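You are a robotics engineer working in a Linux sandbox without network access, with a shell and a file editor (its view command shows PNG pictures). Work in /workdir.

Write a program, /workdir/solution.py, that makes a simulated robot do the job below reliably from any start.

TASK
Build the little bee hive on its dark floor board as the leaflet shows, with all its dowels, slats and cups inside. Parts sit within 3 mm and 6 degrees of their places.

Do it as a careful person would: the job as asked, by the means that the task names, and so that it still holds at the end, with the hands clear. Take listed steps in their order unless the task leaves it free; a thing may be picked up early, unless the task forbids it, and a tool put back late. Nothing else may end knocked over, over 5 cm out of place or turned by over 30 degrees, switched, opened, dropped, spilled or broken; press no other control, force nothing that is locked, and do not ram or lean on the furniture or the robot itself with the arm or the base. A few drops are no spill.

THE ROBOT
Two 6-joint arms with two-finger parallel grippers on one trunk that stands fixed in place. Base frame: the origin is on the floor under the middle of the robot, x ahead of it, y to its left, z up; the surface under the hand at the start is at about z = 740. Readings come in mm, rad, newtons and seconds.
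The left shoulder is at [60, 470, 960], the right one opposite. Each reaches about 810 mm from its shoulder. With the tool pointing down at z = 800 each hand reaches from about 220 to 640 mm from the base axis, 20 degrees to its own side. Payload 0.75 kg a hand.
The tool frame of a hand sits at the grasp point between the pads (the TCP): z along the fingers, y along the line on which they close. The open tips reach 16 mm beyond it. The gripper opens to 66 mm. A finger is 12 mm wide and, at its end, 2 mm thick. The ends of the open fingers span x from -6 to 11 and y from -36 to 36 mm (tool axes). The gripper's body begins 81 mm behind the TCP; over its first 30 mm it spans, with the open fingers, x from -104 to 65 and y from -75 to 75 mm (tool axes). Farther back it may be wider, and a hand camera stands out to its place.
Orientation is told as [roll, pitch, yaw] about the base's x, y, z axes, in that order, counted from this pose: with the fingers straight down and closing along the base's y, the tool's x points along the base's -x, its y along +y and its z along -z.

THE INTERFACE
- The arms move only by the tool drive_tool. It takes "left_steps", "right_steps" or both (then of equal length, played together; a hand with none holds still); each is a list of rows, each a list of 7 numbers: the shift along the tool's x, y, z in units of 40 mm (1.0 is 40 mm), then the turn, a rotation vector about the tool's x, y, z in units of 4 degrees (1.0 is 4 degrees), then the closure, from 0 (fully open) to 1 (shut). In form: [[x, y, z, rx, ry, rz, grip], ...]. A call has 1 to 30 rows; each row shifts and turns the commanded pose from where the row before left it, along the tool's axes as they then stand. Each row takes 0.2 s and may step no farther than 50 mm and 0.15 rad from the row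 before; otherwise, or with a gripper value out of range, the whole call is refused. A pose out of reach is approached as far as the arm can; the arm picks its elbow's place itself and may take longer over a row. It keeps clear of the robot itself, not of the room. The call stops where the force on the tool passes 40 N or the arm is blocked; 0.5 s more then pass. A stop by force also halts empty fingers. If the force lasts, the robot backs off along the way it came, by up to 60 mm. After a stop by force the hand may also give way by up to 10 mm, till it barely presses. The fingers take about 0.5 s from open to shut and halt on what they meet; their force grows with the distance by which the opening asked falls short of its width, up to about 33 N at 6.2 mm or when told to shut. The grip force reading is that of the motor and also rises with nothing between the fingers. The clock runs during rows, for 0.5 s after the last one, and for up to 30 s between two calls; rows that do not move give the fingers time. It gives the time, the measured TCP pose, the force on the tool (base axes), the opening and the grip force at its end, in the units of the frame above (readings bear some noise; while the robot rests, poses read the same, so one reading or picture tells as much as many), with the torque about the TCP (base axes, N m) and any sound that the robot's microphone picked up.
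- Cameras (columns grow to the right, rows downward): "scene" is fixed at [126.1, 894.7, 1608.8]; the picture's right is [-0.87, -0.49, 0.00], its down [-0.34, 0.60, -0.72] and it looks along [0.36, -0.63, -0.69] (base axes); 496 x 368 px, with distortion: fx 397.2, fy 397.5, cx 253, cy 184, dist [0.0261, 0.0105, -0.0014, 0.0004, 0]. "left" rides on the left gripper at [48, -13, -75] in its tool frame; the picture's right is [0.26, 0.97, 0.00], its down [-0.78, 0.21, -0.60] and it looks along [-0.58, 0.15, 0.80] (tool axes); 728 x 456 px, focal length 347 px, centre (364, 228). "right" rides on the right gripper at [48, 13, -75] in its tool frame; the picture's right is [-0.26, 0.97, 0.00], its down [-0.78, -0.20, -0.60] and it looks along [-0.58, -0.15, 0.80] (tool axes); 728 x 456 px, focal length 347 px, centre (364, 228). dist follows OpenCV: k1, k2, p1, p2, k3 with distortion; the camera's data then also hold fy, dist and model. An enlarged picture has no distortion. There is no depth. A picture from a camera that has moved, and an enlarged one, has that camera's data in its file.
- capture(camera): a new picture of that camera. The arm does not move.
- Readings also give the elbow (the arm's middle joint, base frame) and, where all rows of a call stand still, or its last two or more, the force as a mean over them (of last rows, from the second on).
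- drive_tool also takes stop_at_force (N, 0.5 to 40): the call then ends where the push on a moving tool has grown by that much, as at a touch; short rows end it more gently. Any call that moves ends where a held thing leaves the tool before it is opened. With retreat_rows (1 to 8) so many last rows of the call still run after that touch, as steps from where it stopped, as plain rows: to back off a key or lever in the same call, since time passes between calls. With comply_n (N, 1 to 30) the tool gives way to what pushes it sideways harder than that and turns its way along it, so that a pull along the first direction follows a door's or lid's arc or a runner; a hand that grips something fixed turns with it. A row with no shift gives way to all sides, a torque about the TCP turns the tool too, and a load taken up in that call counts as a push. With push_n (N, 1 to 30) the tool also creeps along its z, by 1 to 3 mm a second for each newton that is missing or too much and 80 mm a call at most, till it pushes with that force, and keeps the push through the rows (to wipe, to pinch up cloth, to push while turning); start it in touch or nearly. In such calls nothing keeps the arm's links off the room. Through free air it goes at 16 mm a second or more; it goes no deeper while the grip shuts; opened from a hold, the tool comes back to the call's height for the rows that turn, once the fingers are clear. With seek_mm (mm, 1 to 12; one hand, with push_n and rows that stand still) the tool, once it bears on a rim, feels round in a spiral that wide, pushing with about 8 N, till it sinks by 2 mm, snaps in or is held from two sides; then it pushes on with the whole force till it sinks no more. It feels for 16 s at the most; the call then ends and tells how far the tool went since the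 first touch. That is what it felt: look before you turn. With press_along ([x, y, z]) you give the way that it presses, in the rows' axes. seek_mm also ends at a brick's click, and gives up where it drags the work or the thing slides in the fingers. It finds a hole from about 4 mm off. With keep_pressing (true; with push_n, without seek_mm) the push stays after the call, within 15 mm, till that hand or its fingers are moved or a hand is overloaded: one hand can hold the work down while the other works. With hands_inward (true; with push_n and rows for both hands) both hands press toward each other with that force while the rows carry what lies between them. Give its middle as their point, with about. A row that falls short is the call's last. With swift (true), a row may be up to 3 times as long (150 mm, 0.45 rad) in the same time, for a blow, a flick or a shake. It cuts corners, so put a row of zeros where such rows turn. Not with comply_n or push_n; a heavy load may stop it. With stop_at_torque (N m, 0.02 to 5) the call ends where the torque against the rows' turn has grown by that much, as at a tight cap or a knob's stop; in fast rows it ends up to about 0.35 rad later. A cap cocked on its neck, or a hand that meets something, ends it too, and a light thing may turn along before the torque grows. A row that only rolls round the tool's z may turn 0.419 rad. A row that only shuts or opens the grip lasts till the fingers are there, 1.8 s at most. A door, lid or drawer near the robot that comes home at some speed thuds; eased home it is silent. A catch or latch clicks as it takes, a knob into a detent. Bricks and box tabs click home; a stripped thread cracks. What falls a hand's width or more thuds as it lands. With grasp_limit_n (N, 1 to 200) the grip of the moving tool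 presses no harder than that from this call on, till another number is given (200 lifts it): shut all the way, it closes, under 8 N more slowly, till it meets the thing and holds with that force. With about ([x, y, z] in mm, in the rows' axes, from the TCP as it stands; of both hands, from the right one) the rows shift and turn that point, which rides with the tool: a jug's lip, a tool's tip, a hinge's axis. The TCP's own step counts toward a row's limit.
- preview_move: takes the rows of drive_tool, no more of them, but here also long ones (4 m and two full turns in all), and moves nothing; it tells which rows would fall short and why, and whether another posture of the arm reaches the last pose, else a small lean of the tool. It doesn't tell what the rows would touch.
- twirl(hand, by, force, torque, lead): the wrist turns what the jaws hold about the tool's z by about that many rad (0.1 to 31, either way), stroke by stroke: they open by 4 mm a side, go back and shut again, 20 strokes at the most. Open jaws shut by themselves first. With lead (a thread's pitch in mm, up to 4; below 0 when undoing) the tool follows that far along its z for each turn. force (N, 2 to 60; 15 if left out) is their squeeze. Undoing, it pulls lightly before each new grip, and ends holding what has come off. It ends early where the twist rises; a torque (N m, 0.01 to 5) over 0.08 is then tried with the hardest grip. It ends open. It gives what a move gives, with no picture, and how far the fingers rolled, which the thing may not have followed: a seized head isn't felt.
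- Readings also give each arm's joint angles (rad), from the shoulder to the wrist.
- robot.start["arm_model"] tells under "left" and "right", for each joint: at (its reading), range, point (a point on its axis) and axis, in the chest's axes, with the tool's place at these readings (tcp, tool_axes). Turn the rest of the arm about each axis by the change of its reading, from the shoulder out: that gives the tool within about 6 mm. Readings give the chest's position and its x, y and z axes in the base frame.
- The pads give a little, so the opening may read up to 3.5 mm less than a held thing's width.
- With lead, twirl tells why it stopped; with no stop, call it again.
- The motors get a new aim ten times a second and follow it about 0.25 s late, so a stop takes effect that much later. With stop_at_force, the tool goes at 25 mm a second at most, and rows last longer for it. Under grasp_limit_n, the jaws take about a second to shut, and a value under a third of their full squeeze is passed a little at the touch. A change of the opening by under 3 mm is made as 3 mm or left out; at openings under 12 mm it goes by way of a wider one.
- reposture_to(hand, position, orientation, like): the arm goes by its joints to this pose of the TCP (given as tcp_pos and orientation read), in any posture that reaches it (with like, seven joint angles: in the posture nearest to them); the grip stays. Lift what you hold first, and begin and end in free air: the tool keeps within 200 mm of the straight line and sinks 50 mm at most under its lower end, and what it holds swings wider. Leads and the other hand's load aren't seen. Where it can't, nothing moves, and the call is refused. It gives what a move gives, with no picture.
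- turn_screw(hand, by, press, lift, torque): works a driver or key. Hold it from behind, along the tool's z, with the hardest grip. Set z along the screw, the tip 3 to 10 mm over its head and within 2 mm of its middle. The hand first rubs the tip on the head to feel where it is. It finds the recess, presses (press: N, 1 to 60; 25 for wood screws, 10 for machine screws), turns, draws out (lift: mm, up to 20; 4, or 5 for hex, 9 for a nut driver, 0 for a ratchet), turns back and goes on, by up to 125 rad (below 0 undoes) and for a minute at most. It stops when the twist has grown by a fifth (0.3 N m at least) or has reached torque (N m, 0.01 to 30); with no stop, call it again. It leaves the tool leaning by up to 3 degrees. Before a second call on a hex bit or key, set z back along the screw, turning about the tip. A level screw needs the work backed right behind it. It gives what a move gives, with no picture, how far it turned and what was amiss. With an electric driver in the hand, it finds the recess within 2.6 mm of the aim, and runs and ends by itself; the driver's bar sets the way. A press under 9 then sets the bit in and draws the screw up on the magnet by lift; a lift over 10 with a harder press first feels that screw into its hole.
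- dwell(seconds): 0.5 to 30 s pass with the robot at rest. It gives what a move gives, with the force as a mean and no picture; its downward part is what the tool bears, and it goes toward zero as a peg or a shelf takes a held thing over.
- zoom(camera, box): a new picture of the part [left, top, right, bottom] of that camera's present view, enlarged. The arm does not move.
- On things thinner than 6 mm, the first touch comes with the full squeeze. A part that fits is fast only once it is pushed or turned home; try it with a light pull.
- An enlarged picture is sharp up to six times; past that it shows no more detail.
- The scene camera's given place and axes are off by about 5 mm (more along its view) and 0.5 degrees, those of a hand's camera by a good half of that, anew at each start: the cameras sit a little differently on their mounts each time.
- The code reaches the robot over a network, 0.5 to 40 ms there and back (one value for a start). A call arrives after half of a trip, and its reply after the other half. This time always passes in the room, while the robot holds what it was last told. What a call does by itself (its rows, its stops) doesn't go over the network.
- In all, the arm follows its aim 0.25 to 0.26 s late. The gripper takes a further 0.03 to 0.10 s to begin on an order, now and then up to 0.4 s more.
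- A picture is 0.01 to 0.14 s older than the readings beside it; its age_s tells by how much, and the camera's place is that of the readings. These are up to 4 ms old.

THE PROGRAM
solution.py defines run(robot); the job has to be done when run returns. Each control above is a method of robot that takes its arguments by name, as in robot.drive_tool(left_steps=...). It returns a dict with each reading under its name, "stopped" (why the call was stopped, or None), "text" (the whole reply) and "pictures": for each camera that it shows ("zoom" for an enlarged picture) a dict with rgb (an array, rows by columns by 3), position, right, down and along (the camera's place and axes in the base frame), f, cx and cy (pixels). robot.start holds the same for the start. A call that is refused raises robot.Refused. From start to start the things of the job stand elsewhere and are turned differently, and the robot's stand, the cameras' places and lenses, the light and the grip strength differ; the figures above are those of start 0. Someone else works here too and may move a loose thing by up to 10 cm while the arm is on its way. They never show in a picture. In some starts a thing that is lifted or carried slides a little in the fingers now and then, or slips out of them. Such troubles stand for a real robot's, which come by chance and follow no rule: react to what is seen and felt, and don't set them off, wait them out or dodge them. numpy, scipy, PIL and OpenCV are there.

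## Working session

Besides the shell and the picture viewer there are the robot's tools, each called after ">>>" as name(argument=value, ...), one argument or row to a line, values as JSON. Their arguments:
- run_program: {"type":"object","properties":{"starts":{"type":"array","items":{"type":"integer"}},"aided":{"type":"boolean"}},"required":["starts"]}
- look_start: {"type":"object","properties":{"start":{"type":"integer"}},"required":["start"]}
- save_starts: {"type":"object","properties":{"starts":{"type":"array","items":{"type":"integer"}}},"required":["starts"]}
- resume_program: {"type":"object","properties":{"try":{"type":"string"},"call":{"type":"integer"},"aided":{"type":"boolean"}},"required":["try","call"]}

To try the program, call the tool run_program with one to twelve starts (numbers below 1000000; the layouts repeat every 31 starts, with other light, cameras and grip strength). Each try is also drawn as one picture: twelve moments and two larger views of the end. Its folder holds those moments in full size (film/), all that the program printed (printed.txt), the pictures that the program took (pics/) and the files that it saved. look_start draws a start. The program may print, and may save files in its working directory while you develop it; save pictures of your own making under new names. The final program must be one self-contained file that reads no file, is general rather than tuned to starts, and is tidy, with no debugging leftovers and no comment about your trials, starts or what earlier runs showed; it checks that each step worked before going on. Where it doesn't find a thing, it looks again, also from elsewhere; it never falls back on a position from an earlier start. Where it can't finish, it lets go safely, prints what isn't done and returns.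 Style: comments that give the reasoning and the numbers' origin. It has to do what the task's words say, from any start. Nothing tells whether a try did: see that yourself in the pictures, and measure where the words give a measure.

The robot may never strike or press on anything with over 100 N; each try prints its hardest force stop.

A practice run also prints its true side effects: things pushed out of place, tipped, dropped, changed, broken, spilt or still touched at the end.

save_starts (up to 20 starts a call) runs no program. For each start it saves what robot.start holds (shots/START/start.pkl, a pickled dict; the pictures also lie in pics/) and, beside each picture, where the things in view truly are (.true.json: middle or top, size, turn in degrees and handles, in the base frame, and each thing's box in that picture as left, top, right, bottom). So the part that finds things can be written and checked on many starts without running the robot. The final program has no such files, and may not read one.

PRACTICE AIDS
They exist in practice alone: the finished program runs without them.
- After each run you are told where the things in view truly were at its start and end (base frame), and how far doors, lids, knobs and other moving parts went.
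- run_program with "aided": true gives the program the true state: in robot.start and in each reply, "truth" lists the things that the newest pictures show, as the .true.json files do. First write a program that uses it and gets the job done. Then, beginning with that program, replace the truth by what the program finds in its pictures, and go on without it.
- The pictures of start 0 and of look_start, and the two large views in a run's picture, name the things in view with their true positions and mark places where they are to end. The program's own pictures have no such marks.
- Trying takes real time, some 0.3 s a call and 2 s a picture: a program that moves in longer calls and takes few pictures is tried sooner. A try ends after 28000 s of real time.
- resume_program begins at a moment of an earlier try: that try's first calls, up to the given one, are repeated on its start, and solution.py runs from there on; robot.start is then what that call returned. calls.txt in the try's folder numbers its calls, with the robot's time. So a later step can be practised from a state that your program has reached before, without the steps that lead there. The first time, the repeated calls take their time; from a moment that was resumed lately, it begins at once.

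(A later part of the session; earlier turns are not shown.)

```bash
cd /workdir && cat src/j_job.py
```

```text
# ---------------------------------------------------------------------------------------------
# The job
# ---------------------------------------------------------------------------------------------

class Seat:
    """How a kind of part goes into its place, which is depth mm below the rim.

    The hand can't be aimed as finely as most parts fit.  So the part comes down off centre and
    leaning (degrees: its +x and its +y side are lower), with its low edge surely inside, and is
    swept across till that edge catches.  A move is x, y, the lowest corner's height over the rim
    and a turn in degrees; the first free ones are made without pressing, which in free air would
    pull the soft arm 2 to 3 mm aside.  Each way can be mirrored in x and y.  The part is looked at
    from over, starts within so many mm of its aim, and is let go let_go mm above its place.  With
    stir, one that still stands on the rim is led round in circles, turning to and fro by wag degrees.
    """

    def __init__(self, depth, moves, lean=(0, 0), mirrors=((1, 1),), free=0, over=None, let_go=0, within=2.2,
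                 stir=False, wag=0):
        self.depth, self.free, self.let_go, self.within, self.stir = depth, free, let_go, within, stir
        self.over, self.wag = over or (0, 0, depth + 20), rad(wag)
        self.ways = [(turn(1, rad(lean[0] * x)) @ turn(0, rad(-lean[1] * y)), np.multiply(moves, (x, y, 1, rad(x * y))))
                     for x, y in mirrors]


CORNERS = list(itertools.product((1, -1), repeat=2))
DOWEL_DEPTH = 13.3
PUSH, FRICTION = 3.5, 0.7       # how hard a part is pressed down, and what it then takes to drag it along
# The dowels' chamfers find their holes from 2 mm off, so dowels and boxes go straight down.  With one
# dowel in, a wag of 1.5 degrees sweeps a box's other hole 3.7 mm to either side.
BOX, DOWEL = (Seat(depth, [(0, 0, -4, 0)], free=1, within=1.4, stir=True, wag=wag)
              for depth, wag in ((30 - DOWEL_DEPTH, 1.5), (DOWEL_DEPTH, 0)))
SEATS = dict(
    nest=BOX, brood=BOX, honey=BOX, dowel=DOWEL,
    # The plate is laid against the wall first.  It drops the last 17 mm: no finger fits behind it.
    plate=Seat(26, [(-4, -4, 3, 0), (3.5, -4, 3, 0), (3.5, -4, 0, 0), (3, 4, -1, 0), (2, 1, -2, 0)], (-3, 4),
               CORNERS[:2], free=2, over=(-12, 0, 46), let_go=17),
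    # A slat's low end finds its notch, then the notch's end; then the high end is swung into its own.
    slat=Seat(9, [(-4.5, -4.5, 0, 0), (-4.5, 2, -2, 1.2), (3.5, 0, -4, 1.4), (2, 2.5, -5, -1.4), (1, 1, -5, -0.3)],
              (2, 10), CORNERS),
    cup=Seat(7, [(-2.2, -2.2, 0, 0), (2.5, 2.5, -1, 0), (1, 1, -2, 0)], (5, 5), CORNERS, over=(0, 0, 52), stir=True),
    lid=Seat(LID_PLUG, [(-4, -4, 0, 0), (3.5, -3, -2, 0), (2, 4, -3, 0), (1, 1, -3, 0)], (1.4, 1.4), CORNERS),
    bung=Seat(14, [(-2, -2, 0, 0), (2.5, 2.5, -1, 0), (1, 1, -2, 0)], (5, 5), CORNERS, within=1.8, stir=True))


def dowels(box, height):
    return [("dowel", box, (x, y, height - DOWEL_DEPTH)) for x, y in HOLES[::-1]]


STACK = ("floor", "nest", "brood", "honey", "lid")
STEPS = [*dowels("floor", FLOOR_H), ("nest", "floor", (0, 0, FLOOR_H)), ("plate", "nest", (-83, 0, 4)),
         *[("slat", "nest", (0, y, NEST_H - 9)) for y in NOTCHES], *dowels("nest", NEST_H),
         ("brood", "nest", (0, 0, NEST_H)), *dowels("brood", BROOD_H), ("honey", "brood", (0, 0, BROOD_H)),
         *[("cup", "honey", (x, y, HONEY_FLOOR - 7)) for x, y in CUP_SEATS],
         ("lid", "honey", (0, 0, HONEY_H - LID_PLUG)), ("bung", "lid", (0, 0, LID_TOP - 14.5))]


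class Fitting:
    """Puts the part that an arm holds into its place, which is local on the parent."""

    def __init__(self, worker, arm, parent, local):
        self.worker, self.arm, self.part, self.parent, self.local = worker, arm, arm.held, parent, local
        self.seat, self.floor, self.belief = SEATS[self.part.kind], worker.all("floor")[0], worker.belief
        cloud = self.part.shape.cloud
        self.foot = cloud[cloud[:, 2] < 4] * [1, 1, 0] @ local[:3, :3].T       # in the parent's axes
        self.spin = pose(local[:3, :3])

    def place(self):
        return self.parent.T @ pose(p=self.local[:3, 3])

    def tool(self, x=0, y=0, z=0, yaw=0, lean=np.eye(4)):
        return self.place() @ upright(x, y, z, yaw) @ lean @ self.spin @ inv(self.part.local)

    def now(self):
        """The part's pose against its place."""
        return inv(self.place()) @ self.part.T @ inv(self.spin)

    def height(self):
        return apply(self.now(), self.foot)[:, 2].max()

    def press(self, poses, push=-PUSH * UP):
        self.arm.follow(np.vstack([self.arm.line(a, b, 2) for a, b in zip(poses, poses[1:])]), push, onward=True)

    def sweep(self, start, way):
        """Makes the moves of a way.  All but the last, which eases off, also pull against the friction."""
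        poses, across = [start, *self.poses(way)], way[1][:, :2]
        steps = np.diff(across, axis=0, prepend=across[:1]) @ self.place()[:3, :2].T
        pulls = FRICTION * steps / np.maximum(norm(steps, axis=1, keepdims=True), 1)
        pulls[-1] = 0
        for k, pull in enumerate(pulls):
            self.press(poses[k:k + 2], PUSH * (pull - UP) * (k >= self.seat.free))
            fitting_note(self, "  move")
        return poses[-1]

    def poses(self, way, above=0):
        lean, moves = way
        rim = self.seat.depth - apply(lean, self.foot)[:, 2].min()
        return [self.tool(x, y, rim + z + above, yaw, lean) for x, y, z, yaw in moves]

    def ways(self):
        """The ways that the arm can take, those with the most room first.  Sweeping toward the robot is
        liked better: the pressing arm gives that way, and a box dragged there can be pushed back."""
        arm, relief, rated = self.arm, self.worker.relief([self.part]), []
        for way in self.seat.ways:
            T = np.array(self.poses(way) + self.poses(way, 15)[:1])
            room = min(relief.headroom(T, finger_cloud(arm.gap), 2).min(), relief.headroom(T, BODY_CLOUD, 6).min())
            rating = min(slack(arm.joints_for(T)).min(), 0.2) + min(room, 5) / 50
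            if room > -4:
                rated.append((rating + 0.06 * (way[1][0, 0] > 0), way))
        rated.sort(key=lambda entry: -entry[0])
        note(" ways", np.array([r for r, _ in rated]) * 100)
        if not rated:
            raise Trouble("the %s has turned in the fingers, and the hand has no room" % self.part.kind)
        return [way for rating, way in rated if rating > min(0.1, rated[0][0] - 0.05)]

    def attempt(self, way, again):
        """Tells whether the part went in.  A box gives so far in the pads that the hand sinks even if
        one side stands on a dowel; so one that is tried again is stirred in any case."""
        arm, seat = self.arm, self.seat
        arm.go(self.poses(way, 15)[0])
        for k in range(5):
            arm.approach(self.poses(way, 3)[0])
            if k == 0:
                self.worker.look_in_hand(arm, 1.0 if again and seat is BOX else 0.2)
            start, corners = self.poses(way, 3)[0], self.foot @ self.spin[:3, :3]
            fitting_note(self, "rim", start)
            miss = apply(self.part.T, corners) - apply(start @ self.part.local, corners)
            if norm(miss[:, :2], axis=1).max() < seat.within:
                break
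        swept, inside = self.sweep(start, way), self.tool(z=max(seat.depth - 3, seat.let_go))
        fitting_note(self, "swept")
        self.press([swept, inside])
        fitting_note(self, "in")
        for r in (2.5, 4, 5.5) if seat.stir else ():
            if self.now()[2, 3] > seat.depth - 2.5 or again and seat is BOX and r == 2.5:
                circle = [self.tool(r * np.cos(a), r * np.sin(a), seat.depth - 1, seat.wag * np.sin(2 * a))
                          for a in rad(range(0, 361, 45))]
                self.press([inside, *circle, inside])
                fitting_note(self, "stirred")
        if self.now()[2, 3] < seat.depth - 1.5:
            self.press([inside, self.tool(z=seat.let_go)])
        self.worker.shake()
        self.worker.look_in_hand(arm, 1.0)
        fitting_note(self, "home")
        return self.height() < seat.let_go + min((seat.depth - seat.let_go) / 2, 5) and norm(self.now()[:2, 3]) < 3.5

    def centre(self):
        """A box has some play on its dowels, which mustn't add up from level to level: it is nudged
        till it stands square over the floor board."""
        aim, last = np.zeros(3), self.tool()
        for _ in range(8):
            T = inv(self.floor.T) @ self.part.T @ inv(self.spin)
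            off = np.r_[T[:2, 3], yaw_of(T)]
            note(" centre", off * [1, 1, 57.3], "aim", aim * [1, 1, 57.3])
            if norm(off * [1, 1, 70]) < 1:
                break
            aim = np.clip(aim - 0.7 * off, [-3, -3, -0.03], [3, 3, 0.03])
            self.press([last, last := self.tool(*aim[:2], 0, aim[2])], 0)

    def check(self):
        """Looks at the part after letting go, in doubt from other sides too; tells whether it sits.  A picture
        tells little along its rays, so it is the height that counts: the rim guides the rest.  Each view
        has its say by the number of edge points that fit the seated part better than one astray."""
        part, worker, views, support = self.part, self.worker, [], 0
        size = np.ptp(part.shape.points, axis=0)
        play = spread([0.8, 0.8, 0.3], [0.15, 0.15, 0.5] if size.max() > 100 else 1.5)
        self.local, self.spin = self.local @ inv(self.spin), np.eye(4)      # it looks the same without that turn
        for k in range(3):
            self.belief.put(part, self.parent, self.local, spread(0, 0))
            arm = worker.go_to_see([part], apply(part.T, (0, 0, size[2] / 2)), max(150, 1.5 * size.max()), views)
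            views.append(worker.look(arm, [part])[0])
            before, count = self.belief.save(), worker.expected(part, views[-1])
            free = worker.refit(views[-1], part, spread([1.5, 1.5, 3 + self.seat.let_go / 2], 3))
            fitting_note(self, "as left %.2f" % free)
            astray, left = self.height() > 2.5 or norm(self.now()[:2, 3]) > 4.5, self.belief.save()
            self.belief.restore(before)
            seated = worker.refit(views[-1], part, play)
            support += count * (max(seated, free * (not astray), 0.3) - max(free * astray - 0.03, 0.55))
            fitting_note(self, "as seated %.2f support %.0f" % (seated, support))
            sits = support > (0 if k else 4)
            if not (sits and seated):
                self.belief.restore(left)
            if sits or k and support < -20:
                break
        part.lost = not (sits or free)
        return sits

    def run(self):
        arm, seat = self.arm, self.seat
        self.worker.travel(arm, self.tool(*seat.over))
        self.worker.look_in_hand(arm, 0.4)
        if self.floor.lost:
            raise Trouble("the hive isn't where it was")
        for k in range(5):
            ways = self.ways()
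            if self.attempt(ways[k % len(ways)], k > 0):
                if seat is BOX:
                    self.centre()
                self.worker.let_go(arm, self.parent)
                return self.check()
            arm.go(shift(z=seat.depth + 12 - self.now()[2, 3]) @ arm.tool.T, 8)
        raise Trouble("the %s doesn't go in" % self.part.kind)


class Builder(Worker):
    def choose(self, kind, goal, lift):
        """Of like parts, the one that is easy to take now and would be hard to get at later."""
        rounds = itertools.count()
        while not (loose := [part for part in self.all(kind) if not part.built]):
            if next(rounds) == 3:
                raise Impasse("no %s can be found" % kind)
            self.look_round()
        hive = apply(self.all("floor")[0].T, grid(-80, 80, -80, 80, 0, 140, 1000))

        def cost(part):
            try:
                now = plan_leg(self, part, goal, lift, 1).cost
            except Trouble:
                now = 100
            later = Relief([hive, *pieces_of(other for other in self.parts if other is not part)])
            later = Stances(list(self.arms.values()), HANDLING[kind], part.T[None], later).cost.min()
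            return now - min(later, 25) * (kind == "dowel")

        return min(loose, key=cost) if len(loose) > 1 else loose[0]

    def put_aside(self, arm):
        """Stands the held part on the nearest free spot that suits the grasp as it now is.  If it has
        turned too far in the fingers for that, it is let down leaning, and drops the last bit."""
        part, how, turns, relief = arm.held, arm.how, HANDLING[arm.held.kind].turns, self.relief([arm.held])
        spots, tight = (x[:100000 // len(turns)] for x in free_spots(self, part, relief))
        spots, tight = (spots[:, None] @ turns).reshape(-1, 4, 4), np.repeat(tight, len(turns))
        tight = tight + norm(spots[:, :3, 3] - part.T[:3, 3], axis=1) / 200
        for stance in (np.eye(4), pose(rot(2, -yaw_of(part.T)) @ part.T[:3, :3])):
            tips = apply(stance @ inv(part.local), how.fingers) - 1.5 * UP
            low = np.vstack([tips, apply(stance, part.shape.cloud)])[:, 2].min()
            ends = spots @ shift(z=-low) @ stance
            cost = awkwardness(arm, how.fingers, ends @ inv(part.local), relief, 30) + tight
            if np.isfinite(cost).any():
                self.set_down(arm, ends[np.argmin(cost)])
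                return
        raise Trouble("there is no room to set the %s down" % part.kind)

    def recover(self):
        """After trouble: gets the hand empty and clear, and makes sure how the part then stands."""
        arm = self.working
        if arm.held and arm.gap < arm.how.width - 4:        # it has slipped out
            self.belief.put(arm.held, None, self.relief([arm.held]).settle(arm.held.T, arm.held.shape), spread(0, 0))
            arm.held.lost, arm.held = True, None
        if not arm.held and arm.grip == 1:
            self.release(arm, arm.gap + 14)
        self.rise(arm)
        if part := arm.held:
            self.put_aside(arm)
            self.search(part, anew=True)

    def persist(self, work, tries):
        """Does a piece of work till it says that it is done; it is told how often it has gone wrong."""
        setbacks, trouble = 0, None
        for _ in range(tries):
            try:
                if trouble:
                    self.recover()
                    trouble = None
                for lost in [part for part in self.parts if part.lost]:
                    self.search(lost)
                if work(setbacks):
                    return
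            except Impasse:
                raise
            except Trouble as error:
                note("TROUBLE", error)
                setbacks, trouble = setbacks + 1, error
        raise trouble or Trouble("it didn't come right in %d tries" % tries)

    def stand_up(self, chance):
        """Does one leg toward standing a toppled part up; tells whether there was one to do.  A part that
        no hand can get at has to wait: the things round it may yet be taken away."""
        for part in self.parts:
            plans = [plan_righting(self, part, how, chance) for how in RIGHTING[part.kind]] if part.toppled else []
            if any(plans):
                leg, T = min(filter(None, plans), key=lambda plan: plan[0].cost)
                note("LEG", part.kind, leg.arm.hand, "Righting", "cost %.0f lean %.0f > %.0f" % (leg.cost, *np.degrees([lean_of(T), lean_of(leg.end)])), "tilts", -np.degrees(np.arcsin([(T @ leg.grasp)[2, 0], (leg.end @ leg.grasp)[2, 0]])), T[:3, 3], leg.end[:3, 3])
                self.lay(part, T)
                self.pick(part, leg)
                self.set_down(leg.arm, leg.end)
                self.examine(part)
                return True
        return False

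    def put_in(self, kind, base, at):
        parent, seat, part = self.all(base)[0], SEATS[kind], None

        def move(setbacks):
            nonlocal part
            goal, lift = parent.T @ shift(*at) @ shift(z=seat.let_go), seat.over[2] - seat.let_go
            if part not in self.parts or part.toppled:
                part = self.choose(kind, goal, lift)
            if self.stand_up(setbacks):
                return False
            leg = plan_leg(self, part, goal, lift, chance=setbacks)
            note("LEG", kind, leg.arm.hand, leg.final, "tilt %.0f" % np.degrees(np.arcsin(-leg.grasp[2, 0])), part.T[:3, 3], leg.end[:3, 3])
            local = shift(z=-seat.let_go) @ inv(parent.T) @ leg.end
            self.pick(part, leg)
            save_note(self, "picked", (part, leg, parent, local))
            if leg.final:
                part.built = Fitting(self, leg.arm, parent, local).run()
            else:
                self.set_down(leg.arm, leg.end)
            return part.built

        self.persist(move, 18)

    def nudge(self, boxes, floor, arm, touch, way):
        """Pushes the first box along.  The hand is aimed at where the box should be, and presses a little
        harder each time, since the arm is softer than the box's friction.  It stops 1.4 mm early: the
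        fingertips stand out 0.9 mm more than their corners tell, and the joints break free in jerks."""
        def tool(ahead):
            return pose(p=ahead * along) @ boxes[0].T @ touch

        along = boxes[0].T[:3, :2] @ way[:2]
        self.take_turn(arm)
        arm.ask_gap(0)
        self.travel(arm, tool(-30))
        self.look(arm)
        arm.go(tool(-12))
        self.look(arm)
        if floor.lost:
            raise Trouble("the hive isn't where it was")
        lack = max(lacking(boxes, floor, way), 0)
        note(" start", *misfits(boxes, floor), "lack %.1f" % lack)
        arm.follow(arm.line(arm.tool.T, tool(0), 3))
        for force in np.arange(1.5, 18, 0.4):       # the whole stack slides at about 14 N
            arm.follow(arm.joints_for(tool(lack)[None]), force * along, onward=True)
            note("  push %.1f" % force, deg6(between(tool(0), arm.tool.T)), "F", arm.force)
            if between(tool(lack), arm.tool.T)[:3] @ along > -1.4:
                break
        x, y, spin = lack * way
        boxes[0].local = boxes[0].local @ upright(x, y, 0, spin / LEVER)
        self.belief.loosen(boxes[0], spread([0.7, 0.7, 0], [0, 0, 0.5]))
        arm.go(tool(-30), 10)

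    def inspect(self, floor, boxes):
        """Looks at the stack twice with each hand: what one side's pictures get amiss, the other's undo."""
        self.shake()
        for hand in (self.working, self.other(self.working)):
            self.working, views = hand, []
            for _ in range(2):
                arm = self.go_to_see([floor, *boxes[:3]], (floor.T + boxes[-1].T)[:3, 3] / 2, 330, views)
                views.append(self.look(arm)[0])
        note("MISFIT", *misfits(boxes, floor))
        if floor.lost:
            raise Trouble("the hive isn't where it was")

    def square_up(self):
        """Each box has about 2 mm of play on its dowels, and fitting the later parts pushes it about.
        So the lowest box that is off is nudged back, till all stand square over the floor board:
        within half the 3 mm allowed, since what lies in a box has a play of its own."""
        floor, *boxes = [part for kind in STACK for part in self.all(kind) if part.built]
        rounds = itertools.count()

        def improve(_):
            self.inspect(floor, boxes)
            for k, misfit in enumerate(misfits(boxes, floor)):
                if norm(misfit) > 1.5 and (plan := plan_nudge(self, boxes[k:], floor)) and next(rounds) < 7:
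                    self.nudge(boxes[k:], floor, *plan)
                    return False
            return True

        self.persist(improve, 12)
        return {box.kind: norm(misfit[:2]) for box, misfit in zip(boxes, misfits(boxes, floor))}

    def finish(self):
        """Leaves both hands empty and clear of the work."""
        def withdraw(_):
            self.recover()
            for arm in (self.working, self.other(self.working)):
                self.park(arm)
            return True

        for part in self.parts:
            part.lost = False
        self.persist(withdraw, 3)


def run(robot):
    builder, steps = Builder(robot), list(STEPS)
    try:
        builder.survey()
        checkpoint_note(builder, steps)
        while steps:
            if steps[0][0] in ("brood", "lid"):     # the small parts have just pushed their box about
                builder.square_up()
            builder.put_in(*steps[0])
            del steps[0]
            checkpoint_note(builder, steps)
        astray = [kind for kind, off in builder.square_up().items() if off > 3]
        print("Not done: bringing the %s within 3 mm." % " and ".join(astray) if astray else "The hive is built.")
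    except Exception as trouble:                    # whatever it was, the hands still have to be cleared
        note("FAILED", __import__("traceback").format_exc())
        left = ["%s on the %s" % step[:2] for step in steps] + ["squaring up the stack"]
        print("Stopped, as %s.  Not done: %s." % (trouble, ", ".join(left)))
    try:
        builder.finish()
    except Exception as trouble:
        note("FAILED", __import__("traceback").format_exc())
        print("Not done: clearing the hands away, as %s." % trouble)
```

```bash
cd /workdir && cat src/i_skills.py
```

```text
# ---------------------------------------------------------------------------------------------
# Skills: look, travel, pick up and set down
# ---------------------------------------------------------------------------------------------

PARKED = (-50, 240, 1080, 0)


class Worker(Bench):
    working = None          # the arm whose turn it is

    def other(self, arm):
        return next(other for other in self.arms.values() if other is not arm)

    def travel(self, arm, T):
        goal = arm.joints_for(T)
        if slack(goal) < -0.01:
            raise Trouble("the %s arm can't reach there" % arm.hand)
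        path = [arm.q]
        for q in route(arm, goal, self.relief([arm.held], [self.other(arm)])):
            if np.abs(q - path[-1]).max() > 1e-6:
                path += list(arm.rows_between(path[-1], q, 30 if arm.held else 42))
        arm.fly(path[1:] or path)
        note("travel", arm.hand, len(path), deg6(between(T, arm.tool.T)))

    def park(self, arm):
        if norm(arm.tool.T[:3, 3] - arm.polar(*PARKED)[:3, 3]) > 80:
            self.travel(arm, arm.polar(*PARKED))

    def take_turn(self, arm):
        """Only one arm works at a time; the other waits beside the table."""
        self.working = arm
        self.park(self.other(arm))

    def free_hand(self, arm):
        """Opens the empty hand fully, where there is room for that."""
        self.rise(arm, 6)
        arm.set_grip(FULL_GAP)

    def look_round(self, again=True):
        """Looks over the whole table with both hands for what is missing; again, from other places."""
        views, aside, z = [], again * self.rng.uniform(5, 20), 1070 - again * self.rng.uniform(20, 50)
        for arm in self.arms.values():
            self.take_turn(arm)
            self.free_hand(arm)
            for k, inward in enumerate((58, 32, 5, -22)):
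                for radius, tilt in ((240, -22), (370, -8), (505, 5))[::(-1) ** k]:
                    T = arm.polar(inward - aside, radius + 30 * (k == 0), z, tilt + 8 * (k == 0))
                    if slack(arm.joints_for(T)) > 0 and self.relief().headroom(T[None], hand_cloud(arm), 20) > 20:
                        self.travel(arm, T)
                        views.append(arm.picture())
        for part in self.take_stock(views):
            if self.area is not None and not self.examine(part):
                self.parts.remove(part)
        return views

    def survey(self):
        for arm in self.arms.values():
            self.travel(arm, arm.polar(-22, 240, 1070, -22))
            arm.find_mount()
        views = self.look_round(again=False)
        for _ in range(2):
            if self.missing():
                views += self.look_round()
        if not self.all("floor"):
            raise Trouble("the floor board can't be found")
        self.find_area(views)

    def in_view(self, view):
        back, shown = inv(view.T), []
        for part in self.parts:
            uv, depth = view.project(apply(back @ part.T, part.shape.points[::7]))
            if (((uv > 0) & (uv < view.size)).all(1) & (depth > 20) & (depth < 450)).any():
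                shown.append(part)
        return shown

    def match(self, view, skip=()):
        """Corrects the belief by a view.  Gives, for each part that should show, the share of its
        edges that were found and their number.  Parts that don't fit have no say."""
        shown = self.in_view(view)
        parts, seen = [p for p in shown if p.kind != "leaflet" and p not in skip], {}
        while parts:
            fit = Fit(view, parts, shown)
            seen.update({part: fit.quality(part) for part in parts})
            good = [part for part in parts if seen[part][0] > 0.5 and seen[part][1] > 5]
            if all(seen[part][1] <= 5 for part in parts if part not in good):
                fit.accept()
                break
            parts = good
        picture_note(view, fit if parts else None, seen)
        return seen

    def look(self, arm, skip=()):
        """Takes a picture and matches it.  A part that plainly isn't there is noted as lost."""
        def share_of(parts, seen):
            shares, counts = np.array([(0.6, 10), *(seen[part] for part in parts if part in seen)]).T
            return shares @ counts / counts.sum()

        view, floor = arm.picture(), self.all("floor")[0]
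        hive, standing = [p for p in self.parts if p.built], [p for p in self.parts if p is not arm.held]
        state_note(self, view)
        before = self.belief.save()
        seen = self.match(view, skip)
        # Where little fits, the arm may be farther off than usual, or the hive have been pushed along.
        if doubted := next((parts for parts in (hive, standing) if share_of(parts, seen) < 0.55), None):
            after = self.belief.save()
            self.belief.restore(before)
            self.belief.loosen(arm.tool, spread(2.5, 0.8))
            self.belief.loosen(floor, spread([6, 6, 0], [0, 0, 2.5]) * (doubted is hive))
            again = self.match(view, skip)
            note("  RETRY", doubted is hive, "%.2f %.2f" % (share_of(doubted, seen), share_of(doubted, again)))
            if share_of(doubted, again) > 0.62:
                seen = again
            else:
                self.belief.restore(after)
        for part, (share, count) in seen.items():
            if part is not arm.held and not part.built and count > 25:
                part.lost = share < (0.55 if part.lost else 0.35)
        floor.lost = share_of(hive, seen) < (0.65 if floor.lost else 0.4)
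        return view, seen

    def refit(self, view, part, sigma, about=None, points=0):
        """Allows that the part has moved by about sigma, and keeps that only if its edges bear it out,
        with more than so many points."""
        before = self.belief.save()
        self.belief.loosen(part, sigma, about)
        fit = Fit(view, [part], self.in_view(view), 6000)
        share, count = fit.quality()
        note("  refit", part.kind, "%.0f/%d" % (100 * share, count))
        if share > 0.55 and count > 10 and share * count > points:
            fit.accept()
            return share
        self.belief.restore(before)
        return 0

    def look_in_hand(self, arm, give):
        """Looks at the held part, which may have given by so many mm, and at what lies round it.  Against
        a ground of its own colour a false pose can fit as well as the true one.  So a slide has to fit
        clearly better, and a turn more so; in doubt the part is taken to be as it was."""
        part, pads = arm.held, arm.tool.T @ shift(z=8)
        self.belief.loosen(part, give * spread([1, 0.1, 1], [0.3, 2, 0.3]), pads)
        before = part.local  # dev
        view, seen = self.look(arm)
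        share, count = seen.get(part, (0, 0))
        if share < 0.6 and not any(self.refit(view, part, spread([4, 0.3, 4], [1, pitch, 1]), pads, gain * share * count)
                                   for pitch, gain in ((1, 1.3), (8, 1.5))) and share < 0.45 and count > 30:
            raise Trouble("the %s isn't in the hand as it was taken" % part.kind)
        note("   slid", deg6(untwist(shift(z=-8) @ part.local @ inv(before) @ shift(z=8))))

    def rise(self, arm, clear=12):
        """Goes straight up till what the hand holds is clear of all that is near, or it could open."""
        cloud = np.vstack([hand_cloud(arm), *(finger_cloud(gap) for gap in (45, FULL_GAP) if not arm.held)])
        up = clear - self.relief([arm.held]).headroom(arm.tool.T[None], cloud, 5)[0]
        if up > 0:
            arm.go(shift(z=up) @ arm.tool.T, 10)

    def go_to_see(self, parts, at, distance, seen_from=()):
        """Takes a hand to where it sees the parts round a point best, and not from where they have
        been seen.  The hand at work is liked better than the one that is parked."""
        eyes = np.reshape([view.T[:3, 3] for view in seen_from] + [[0, 0, 0]], (-1, 3))

        def stale(camera):
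            return 5 * np.exp(-(norm(eyes - camera[:3, 3], axis=1).min() / 140) ** 2)

        for arms in ([self.working], self.arms.values()):
            options = [(cost + stale(T @ arm.camera.local), arm, T)
                       for arm in arms for cost, T in vantages(self, arm, parts, at, distance)]
            if options:
                _, arm, T = min(options, key=lambda option: option[0])
                self.take_turn(arm)
                self.free_hand(arm)
                self.travel(arm, T)
                return arm
        raise Trouble("no hand can get a look at the work")

    def locate(self, part, sign, views, sure=False):
        """Hunts in these views for the part, which is known by sign, as if its place had been forgotten.
        A loose one is sought on the table and on the tops of what stands near.  Tells if it was found."""
        known, before, former = self.parts, self.belief.save(), sign.T
        self.parts = [p for p in known if p is not part and not (p.built and part.built)]
        near = [p for p in self.parts if p.shape.blocks.size and norm((p.T - former)[:2, 3]) < 200]
        levels = {TABLE} | {2 * round(apply(p.T, p.shape.pieces[0])[:, 2].max() / 2) for p in near}
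        for z in [former[2, 3]] if part.built else sorted(levels):
            if found := [p.T for p in self.hunt(sign.kind, views, 1, z, former, not part.built, sure)]:
                break
        self.belief.restore(before)
        self.parts = known
        if found:
            self.lay(part, found[0] @ inv(former) @ part.T)
            part.lost = False
            note("FOUND", part.kind, deg6(between(former, found[0])), found[0][:3, 3], "lean %.1f" % np.degrees(lean_of(part.T)))
        return bool(found)

    def examine(self, part):
        """From afar, grain and shadows can pass for a small part, and how it lies is hard to tell.  So it
        is found once more from close by; tells whether it was."""
        if part.shape.topples and not part.built:
            at, views = part.centre[:3, 3], []
            with contextlib.suppress(Trouble):      # it may lie where no hand gets that close
                for _ in range(2):
                    views.append(self.look(self.go_to_see([part], at, 170, views), [part])[0])
            if not (views and self.locate(part, part, views, sure=True)):
                self.decoys.append(at)
                part.lost = True
        return not part.lost

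    def search(self, part, anew=False):
        """Finds a lost part, or finds any part anew.  The hive is known by its topmost big part."""
        group = [p for p in self.parts if p.built] if part.built else [part]
        sign = max(group, key=lambda p: (p.shape.big, p.T[2, 3]))
        former, views, self.decoys = sign.T, [], []
        for offset in [(0, 0, 0), (0, 0, 0), *ring(130, 0, 5)]:
            try:
                arm = self.go_to_see([], apply(former, sign.shape.middle) + offset, 330, views)
            except Trouble:
                continue
            views.append(self.look(arm)[0])
            if not (part.lost or anew or self.decoys):
                return
            for _ in range(3 * (len(views) > 1)):
                if not self.locate(part, sign, views):
                    break
                if self.examine(part):
                    return
            if len(views) > 1 and not (part.lost or self.decoys):
                return
        if part.built:
            raise Trouble("the hive can't be found")
        self.parts.remove(part)
        self.look_round()

    def take_hold(self, part, leg):
        """Closes the fingers on the part; gives the twist by which they missed the planned grasp."""
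        arm, how = leg.arm, leg.how

        def tool(z=0):
            """So high over the grasp; if the part leans, along the faces that the fingers will bear on."""
            T = part.T @ leg.grasp
            return pose(p=z * (UP - T[2, 1] * T[:3, 1])) @ T

        self.take_turn(arm)
        arm.ask_gap(how.opening)
        clear = np.vstack(pieces_of([part]))[:, 2].max() + 6 - apply(tool(), FINGER[0])[:, 2].min()
        hovers = np.array([tool(clear + up) @ shift(z=-back)        # the best view first
                           for up, back in ((15, 30), (30, 15), (30, 0), (15, 0), (0, 0))])
        self.travel(arm, hovers[np.argmax(np.minimum(slack(arm.joints_for(hovers)), 0.02))])
        view, seen = self.look(arm)
        part.lost = seen.get(part, (0,))[0] < 0.55 and not self.refit(
            view, part, spread([4, 4, 0.3], [0.3, 0.3, 4]), part.centre)
        if any(p.lost for p in self.parts):
            raise Trouble("something isn't where it was")
        arm.go(tool(clear + 12), 20)
        amiss = np.zeros(3)         # a miss tends to repeat, so a new try is aimed off against it
        for attempt in range(4):
            for _ in range(3):
                arm.approach(tool(clear))
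                off = between(tool(clear), arm.tool.T)
                note(" near", deg6(off))
                if norm(off[:2]) < 2.5:
                    break
            arm.fly(arm.line(tool(clear), pose(p=-amiss) @ tool(), 7), onward=True)
            if attempt == 0:
                self.look(arm)
            off = between(tool(), arm.tool.T)
            note(" down", deg6(off), arm.force)
            if part.lost:
                raise Trouble("the %s isn't between the fingers" % part.kind)
            if norm(off[:2]) < 2.5 and abs(off[2]) < 2.2:
                break
            amiss = np.clip(amiss + 0.7 * off[:3], -3, 3) * (off[2] < 6)        # unless it stood on something
            arm.go(tool(clear))
        else:
            raise Trouble("the fingers don't get down round the %s" % part.kind)
        off = untwist(inv(arm.tool.T) @ tool())
        arm.set_grip(0)
        note(" gap", arm.gap, deg6(between(tool(), arm.tool.T)))
        if abs(arm.gap - how.width + 1) > 3:
            part.lost = True
            raise Trouble("the fingers missed the %s" % part.kind)
        return off

    def pick(self, part, leg):
        arm, off = leg.arm, self.take_hold(part, leg)
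        self.belief.put(part, arm.tool, twist(off * [1, 0, 1, 0, 1, 0]) @ inv(leg.grasp), spread(0, 0))
        self.belief.loosen(part, spread([0.5, 0.3, 0.7], [0.6, 0.5, 0.6]), arm.tool.T @ shift(z=8))
        arm.held, arm.how = part, leg.how
        arm.go(shift(z=30) @ arm.tool.T, 10)
        self.look_in_hand(arm, 0.8)

    def release(self, arm, opening):
        """Eases the arm where it stands, so that it doesn't spring when the fingers open.  It does so
        slowly and keeps 1.5 N on, or the part could be jerked out of its place."""
        arm.held, arm.way = None, 0 * arm.way
        arm.follow([arm.q], -1.5 * UP, stride=4)
        arm.set_grip(opening)
        self.rise(arm)

    def let_go(self, arm, parent):
        self.belief.attach(arm.held, parent)
        self.release(arm, arm.how.opening)

    def shake(self):
        """Pushing may have moved the hive on the table, and each box on its dowels."""
        for part in self.parts:
            if part.built and part.shape.big:
                self.belief.loosen(part, spread([1, 1, 0], [0, 0, 0.4]) * (1 if part.kind == "floor" else 0.6))

    def set_down(self, arm, end):
        """Puts the held part on the table, which rights it if it has turned in the fingers unseen."""
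        part = arm.held

        def tool(z):
            return shift(z=z) @ end @ inv(part.local)

        self.travel(arm, tool(25))
        with contextlib.suppress(Trouble):
            self.look_in_hand(arm, 0.4)
        arm.approach(tool(4))
        arm.follow(arm.line(tool(4), tool(0), 2), -3 * UP, onward=True)
        note(" set", deg6(between(end, part.T)), arm.force)
        self.let_go(arm, None)
        self.lay(part, moved(end, between(end, part.T) * [1, 1, 0, 0, 0, 1]))
```

```bash
cd /workdir && cat src/h_plan.py
```

```text
# ---------------------------------------------------------------------------------------------
# Planning: which hand takes a part how, where it sets it down on the way, and the arm's route
# ---------------------------------------------------------------------------------------------

def filled(corners, pitch):
    """Points about pitch apart throughout the convex hull of the corners, the corners among them."""
    s = np.linspace(0, 1, 25)[:, None, None, None]
    points = np.vstack([corners, (s * corners + (1 - s) * corners[:, None]).reshape(-1, 3)])
    return np.vstack([corners, points[np.unique(np.round(points / pitch), axis=0, return_index=True)[1]]])


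def shell(corners, pitch):
    """Points on the faces of a block."""
    points = grid(*np.c_[corners.min(0), corners.max(0)].ravel(), pitch)
    return points[((points == corners.min(0)) | (points == corners.max(0))).any(1)]


FINGER_CLOUD = np.vstack([filled(FINGER[0], 6), filled(FINGER[1], 16)])
BODY_CLOUD = np.vstack([shell(corners, 20) for corners in BODY])


def finger_cloud(gap):
    return np.vstack([(FINGER_CLOUD + [0, gap / 2, 0]) * [1, k, 1] for k in (-1, 1)])


def hand_cloud(arm):
    """Points all over the hand and under what it holds, in the tool frame."""
    held = [apply(arm.held.local, arm.held.shape.cloud)] if arm.held else []
    return np.vstack([finger_cloud(arm.gap), BODY_CLOUD, *held])


TILTS = rad([-20, -10, 0, 10, 20, 28, 35, 41, 46, 50, 54])


class Handling:
    """How a kind of part is taken.

    The fingers close level, across a width, at one of the places (x, y and the heading of the
    tool's tilt), and their lowest corner stays at one of the heights lows; the pads bear on the part
    inset mm from their tips.  The part looks the same in so many turns about its upright axis.
    """

    def __init__(self, kind, width, places, lows, inset, turns, kg=0.0):
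        self.width, self.opening, self.kg = width, width + 14, kg
        self.turns, self.fingers = turn(2, np.arange(turns) * 2 * np.pi / turns), finger_cloud(self.opening)
        x, y, heading, cost, tilt, low = np.array([(*place, tilt, low) for place in places for tilt in TILTS
                                                   for low in lows]).T
        R = pointing(heading, tilt)
        G = pose(R, np.c_[x, y, 0 * x] - R @ [TIP_X, 0, TIP_Z - inset])
        G[:, 2, 3] += low - apply(G, FINGER[0])[..., 2].min(1)
        alone = Relief([piece + [500, 0, TABLE] for piece in SHAPES[kind].pieces])
        fits = alone.headroom(shift(500, 0, TABLE) @ G, BODY_CLOUD, 4) > 4
        # Tilted a little, the camera gets the best look under the fingers; a deep grasp holds best.
        self.grasps, self.costs = G[fits], (cost + ((tilt - 0.25) / 0.6) ** 2 + (low - min(lows)) / 2)[fits]


class Righting:
    """How a toppled part is taken: across its y (or x), at the height z on its axis, from any side round
    about and as deeply as the table allows.  The tool can tilt by 40 degrees one way and by 50 the
    other before it meets the table, so a leg can turn the part by a quarter."""

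    turns, kg = np.eye(4)[None], 0.0

    def __init__(self, width, z, insets, alike, across=0):
        self.width, self.opening, self.fingers, self.alike = width, width + 14, finger_cloud(width + 14), alike
        heading, tilt, inset = np.array(list(itertools.product((0, np.pi), rad(range(0, 360, 10)), insets))).T
        self.grasps = pose(pointing(heading + rad(across), tilt), z * UP) @ shift(-TIP_X, 0, inset - TIP_Z)
        self.costs = (max(insets) - inset) / 2


def walls(at, quarters, costs=(0, 0, 0, 0), nearer=(0, 22)):
    """Places on walls this far from the middle, counted from the one at the back.  A place nearer
    to the hand than the wall's middle gains reach, but the weight then twists the pads."""
    return [(at * np.cos(a) - d * np.cos(heading), at * np.sin(a) - d * np.sin(heading), heading, costs[k] + d / 6)
            for k in quarters for a in [k * np.pi / 2] for heading in (a - np.pi / 2, a + np.pi / 2) for d in nearer]


MIDDLE, AROUND = [(0, 0, 0, 0)], 24
HANDLING = {kind: Handling(kind, *how) for kind, how in dict(
    nest=(20, walls(70, range(4), (1, 0, 1, 0)), [NEST_H - 24], 14, 1, 0.3),    # notched walls hold less well
    brood=(20, walls(70, range(4)), [BROOD_H - 24], 14, 1, 0.25),
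    honey=(20, walls(70, range(4)), [HONEY_H - 24], 14, 1, 0.3),
    lid=(17, walls(50, (0,)), [LID_TOP + 2.5], 8, 2, 0.26),
    plate=(5, walls(0, (0,), nearer=(0,)), [41], 4, 1),
    slat=(12, [(x, 0, 0, abs(x) / 40) for x in (0, -20, -35)], [2.5], 4, 2),
    dowel=(10, MIDDLE, [18], 5, AROUND),
    cup=(28, MIDDLE, [12, 15, 18], 6, AROUND),      # tilted fingers have little room in the honey box
    bung=(24, MIDDLE, [17], 5, AROUND)).items()}
SPINS = HANDLING["dowel"].turns
RIGHTING = dict(dowel=[Righting(10, 15, (4, 1.5), np.vstack([SPINS, SPINS @ shift(z=30) @ turn(0, np.pi)]))],
                cup=[Righting(28, 14, (7,), SPINS)], bung=[Righting(24, 21, (6, 2), SPINS)],
                plate=[Righting(40, 25, (5, 1.5, -1.5), SPINS[:1]), Righting(5, 40, (6,), SPINS[:1], across=90)])
RELAY_COST = 4.0
LEVER = 80.0            # a box's turn counts by how far it moves the dowels, which are about this far out


def awkwardness(arm, hand, T, relief, lift, daring=False):
    """For tool poses, how near they come to the arm's limits and to things; inf if too near.
    With daring, a pose that leaves next to no room only costs as much as three relays."""
    near = (norm(T[:, :3, 3] - HAND * T[:, :3, 2] - arm.base.T[:3, 3], axis=1) < 610) & (T[:, 2, 2] < -0.3)
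    room = np.full(len(T), -1.0)
    room[near] = np.minimum(*(slack(arm.joints_for(shift(z=z) @ T[near])) for z in (0, lift)))
    cost = np.where(room > 0.02, 3 * np.maximum(1 - room / 0.35, 0) ** 2, np.inf)
    cost += 30 * T[:, 2, 1] ** 2        # the fingers should close level
    tight = 3 * RELAY_COST if daring else np.inf
    limits = [(hand, 2, 0.5, tight), (BODY_CLOUD, 10, 5, tight), (hand, 7, 0.5, 1.5), (BODY_CLOUD, 20, 18, 1.5)]
    for cloud, margin, least, penalty in [(hand, 0, -1, np.inf), (BODY_CLOUD, 4, 1, np.inf)] * daring + limits:
        left = np.flatnonzero(np.isfinite(cost))
        cost[left[relief.headroom(T[left], cloud, margin) < least]] += penalty
    return cost


class Stances:
    """What each hold (a hand and a grasp) costs with the part at each of some poses, at the best
    of the turns that look the same."""

    def __init__(self, arms, how, poses, relief, lift=30, holds=True, daring=False):
        self.poses = poses[:, None] @ how.turns
        costs = np.full((*self.poses.shape[:2], len(arms), len(how.grasps)), np.inf)
        for k, tried in enumerate(np.broadcast_to(holds, costs[0, 0].size).reshape(len(arms), -1)):
            T = self.poses[:, :, None] @ how.grasps[tried]
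            cost = awkwardness(arms[k], how.fingers, T.reshape(-1, 4, 4), relief, lift, daring)
            costs[:, :, k, tried] = cost.reshape(T.shape[:3]) + how.costs[tried]
        costs = costs.reshape(*self.poses.shape[:2], -1)
        self.turn, self.cost = costs.argmin(1), costs.min(1)

    def pose(self, place, hold):
        return self.poses[place, self.turn[place, hold]]


class Leg:
    """One pick and place: the hand, the tool's pose on the part, and the part's pose at the end."""

    def __init__(self, arm, how, grasp, end, final, cost):
        self.arm, self.how, self.grasp, self.end, self.final, self.cost = arm, how, grasp, end, final, cost


def free_spots(bench, part, relief):
    """Poses at which the part would stand free on the table, and a cost for those with little room."""
    how, corners = HANDLING[part.kind], np.vstack(part.shape.pieces)
    size = np.ptp(corners[:, :2], axis=0).min()
    spots = grid(200, 750, -650, 750, TABLE, TABLE, 12 if size > 100 else 24)
    spots = spots[bench.outside(spots) < -35]
    spots = spots[relief.height(spots, int(size / 2) + 8) == TABLE]
    yaws = yaw_of(bench.all("floor")[0].T) + np.arange(AROUND // len(how.turns)) * 2 * np.pi / AROUND
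    T = (pose(p=spots)[:, None] @ turn(2, yaws)).reshape(-1, 4, 4)
    foot = grid(*np.c_[corners.min(0), corners.max(0)][:2].ravel(), 0, 0, 12)
    T = T[relief.headroom(T, foot, 10) >= 0]
    # Where few turns fit, a pose is rare and comes first; among the rest, chance thins them out.
    _, spot, fits = np.unique(T[:, :2, 3], axis=0, return_inverse=True, return_counts=True)
    T = T[np.argsort(fits[spot.ravel()] * bench.rng.random(len(T)))]
    return T, np.where(relief.headroom(T, foot, 22) >= 0, 0, 1.5)


def plan_leg(bench, part, goal, lift, relays=2, chance=0):
    """The first leg of the cheapest way to bring the part to the goal.  Chance adds up to so
    much to the cost of each hold, so that one that has failed isn't tried over and over."""
    arms, how, relief = list(bench.arms.values()), HANDLING[part.kind], bench.relief([part])
    start = Stances(arms, how, part.T[None], relief, daring=True)
    start.cost += chance * bench.rng.random(start.cost.shape)
    end = Stances(arms, how, goal[None], relief, lift, daring=True)
    to_go, via = end.cost[0], np.full(end.cost.shape[1], -1)
    for count in range(1, relays + 1):
        if (start.cost[0] + to_go).min() <= count * RELAY_COST + 3 * count - 2 + start.cost.min() + end.cost.min():
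            break
        holds = np.isfinite(start.cost[0]) | np.isfinite(end.cost[0]) | (count > 1)
        spots, tight = (x[:300000 // len(how.turns) // holds.sum()] for x in free_spots(bench, part, relief))
        if len(spots):
            spots, to_go, via = Stances(arms, how, spots, relief, holds=holds), end.cost[0], 0 * via - 1
            for _ in range(count):
                onward = spots.cost + (RELAY_COST + tight + (spots.cost + to_go).min(1))[:, None]
                via = np.where(onward.min(0) < to_go, onward.argmin(0), via)
                to_go = np.minimum(onward.min(0), to_go)
    hold = np.argmin(start.cost[0] + to_go)
    cost = start.cost[0, hold] + to_go[hold]
    if not np.isfinite(cost):
        raise Trouble("no hand can bring the %s to its place" % part.kind)
    # The grasp is told on the part as it is known, so the end is turned back by as much.
    spin = inv(part.T) @ start.pose(0, hold)
    there = end.pose(0, hold) if via[hold] < 0 else spots.pose(via[hold], hold)
    arm, grasp = divmod(hold, len(how.grasps))
    return Leg(arms[arm], how, spin @ how.grasps[grasp], there @ inv(spin), via[hold] < 0, cost)


def plan_righting(bench, part, how, chance):
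    """The first leg of the cheapest way to stand a toppled part up, if there is a way, and the one of the
    part's look-alike poses that it starts from.  On the way it may be laid down twice, in any stance."""
    arms, relief, rng = list(bench.arms.values()), bench.relief([part]), bench.rng
    start, spots = Stances(arms, how, part.T @ how.alike, relief, daring=True), free_spots(bench, part, relief)[0]
    if np.isfinite(start.cost).any() and len(spots):
        spots = rng.choice(spots, 1500) @ turn(2, rng.uniform(0, 7, 1500)) @ rng.choice(part.shape.stances, 1500)
        extra = np.where(relief.headroom(spots, part.shape.cloud, 15) > -1, 0, np.inf)
        extra += norm(spots[:, :3, 3] - part.T[:3, 3], axis=1) / 200
        costs = Stances(arms, how, spots, relief).cost + extra[:, None]
        to_go = np.where(lean_of(spots) < 0.1, 0, np.inf)[:, None]
        for _ in range(2):
            to_go = np.minimum(to_go, RELAY_COST + (costs + (costs + to_go).min(0)).min(1, keepdims=True))
        total = start.cost.min(0) + chance * rng.random(costs.shape[1]) + costs + to_go
        spot, hold = np.unravel_index(total.argmin(), total.shape)
        if np.isfinite(total.min()):
            arm, grasp = divmod(hold, len(how.grasps))
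            leg = Leg(arms[arm], how, how.grasps[grasp], spots[spot], False, total.min())
            return leg, start.pose(start.cost[:, hold].argmin(), hold)


def misfits(boxes, floor):
    """How each box stands against the floor board: x, y, and its turn in mm at LEVER from its middle."""
    T = inv(floor.T) @ np.array([box.T for box in boxes])
    return np.c_[T[:, :2, 3], LEVER * yaw_of(T)]


def lacking(boxes, floor, ways):
    """How far the first box should go along each way.  Those on it ride along and may go too far,
    which matters most toward the back: no hand reaches round to push from there."""
    lack = -misfits(boxes, floor) @ ways.T / (ways * ways).sum(-1)
    return lack[0] - (lack[0] - lack.min(0)) * np.where(ways[..., 0] > 0.5, 0.5, 0.15)


def plan_nudge(bench, boxes, floor):
    """The best push of the shut fingertips on a side of the first box, if one is worth while.  Gives
    the arm and, in the box's frame, the tool's pose at the touch and the way that the box will go."""
    side, along, swing, tilt = np.array(list(itertools.product(
        rad([0, 90, 180, 270]), range(-60, 61, 20), rad(range(-60, 61, 12)), rad(range(20, 75, 10))))).T
    # Pushed off its middle, a box turns too: its friction acts about 90 mm out.
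    box, ways = boxes[0], np.c_[np.cos(side), np.sin(side), -along * LEVER / 90 ** 2]
    gain = lacking(boxes, floor, ways) * norm(ways, axis=1)
    R, corners = pointing(swing, tilt), np.vstack(fingers(0))
    ahead = R[:, 0] @ corners.T
    leads = ahead.max(1) > ahead[:, corners[:, 2] < TIP_Z].max(1) + 6       # only the very tips may touch
    tip = (R @ corners[ahead.argmax(1), :, None])[..., 0]
    face = turn(2, side) @ shift(-80, along, box.shape.blocks[0, :, 2].mean())
    good = np.flatnonzero(leads & (gain > 1.1))
    near = box.T @ (face @ shift(x=-5) @ pose(R, -tip))[good]
    options = [(cost + abs(swing[k]) - 3 * gain[k], k, arm) for arm in bench.arms.values()
               for k, cost in zip(good, awkwardness(arm, finger_cloud(0), near, bench.relief(), 30)) if cost < np.inf]
    if options:
        _, k, arm = min(options, key=lambda option: option[0])
        note("NUDGE", box.kind, arm.hand, np.degrees([side[k], swing[k], tilt[k]]), along[k], "gain %.1f" % gain[k])
        return arm, face[k] @ pose(R[k], -tip[k]), ways[k]


def route(arm, goal, relief):
    """Joint angles to pass on the way to the goal's: straight, or by way of poses farther up and in."""
    cloud = hand_cloud(arm)

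    def retreats(q):
        T = arm.tool_at(q)
        out = (T[:3, 3] - arm.base.T[:3, 3]) * [1, 1, 0]
        moves = [up * UP - back * out / norm(out) for up in (30, 70, 120, 180, 250) for back in (0, 50, 120, 200)
                 if norm(out) - back > 230]
        found = arm.joints_for(pose(p=np.reshape(moves, (-1, 3))) @ T)
        return [q, *found[(slack(found) > 0) & (np.abs(found - q).max(1) < 1.3)]]

    def length(a, b):
        return norm((b - a) * [450, 450, 300, 150, 150, 100])

    def risk(a, b):
        """Grows with the way that is spent within 25 mm of something, or so low that a box that has
        been moved could be met, or with the part leaning; it is inf if the way touches something."""
        T = arm.tool_at(np.linspace(a, b, int(length(a, b) / 12) + 2))
        if relief.headroom(T[1:-1], cloud, 5).min(initial=9) < 1:
            return np.inf
        lean = lean_of(T @ arm.held.local) - lean_of(T[[0, -1]] @ arm.held.local).max() if arm.held else 0
        low = TABLE + NEST_H + 10 - apply(T, cloud)[..., 2].min(1)
        return length(a, b) * np.mean(np.clip(25 - relief.headroom(T, cloud, 25), 0, 40) / 2 + np.clip(low, 0, 10) / 4
                                      + 8 * np.maximum(lean - 0.15, 0))

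    firsts = [(length(arm.q, q) + risk(arm.q, q), q) for q in retreats(arm.q)]
    lasts = [(length(q, goal) + risk(q, goal), q) for q in retreats(goal)]
    best, way = np.inf, None
    for least, a, b in sorted(((c + d + length(a, b), a, b) for c, a in firsts for d, b in lasts), key=lambda w: w[0]):
        if least < best and (cost := least + risk(a, b)) < best:
            best, way = cost, [a, b, goal]
    if way is None:
        raise Trouble("there is no free way for the %s arm" % arm.hand)
    return way


def vantages(bench, arm, parts, at, distance, hands=()):
    """Tool poses from which the open hand's camera looks at a point, with their costs: how many mm
    of doubt a picture would leave of the parts' places, and a little for the arm's way.  With no
    parts given, the steepest views are best: in those, things hide one another least."""
    out = at - arm.base.T[:3, 3]
    heading, tilt, side, row = np.array(list(itertools.product(
        np.arctan2(out[1], out[0]) + rad([-45, 0, 45]), rad(range(-25, 55, 15)), rad([-30, 0, 30]), (-0.45, -0.15)))).T
    R = rot(2, heading) @ rot(1, -tilt) @ rot(0, side) @ DOWN
    ahead = np.c_[0 * row, row, 1 + 0 * row] * (distance / np.hypot(1, row))[:, None]       # in the upper half
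    T = pose(R, at - (R @ apply(arm.camera.local, ahead)[..., None])[..., 0])
    q, cloud = arm.joints_for(T), np.vstack([finger_cloud(FULL_GAP), BODY_CLOUD])
    good = (slack(q) > 0.08) & (bench.relief(hands=hands).headroom(T, cloud, 20) > 20)
    near = {p: p.T for p in bench.parts if p in parts or norm(p.T[:3, 3] - at) < 250}

    def doubt(part, T):
        back, size = inv(T @ arm.camera.local), np.ptp(part.shape.points, axis=0).max() / 2
        e = Edges(arm.open_view, part, {p: back @ near[p] for p in near}, 8)
        J = e.slope(back @ near[part]) / e.noise[:, None]
        return np.sqrt(inv(J.T @ J / 4 + np.diag(spread(3, 3) ** -2)).diagonal() @ [1, 1, 4, size ** 2, size ** 2, 0])

    def slant(T):
        return norm((T @ arm.camera.local)[:2, 3] - at[:2]) / distance

    return [((sum(doubt(part, T) for part in parts) or 4 * slant(T)) + 0.1 * norm(q - arm.q), T)
            for T, q in zip(T[good], q[good])]
```

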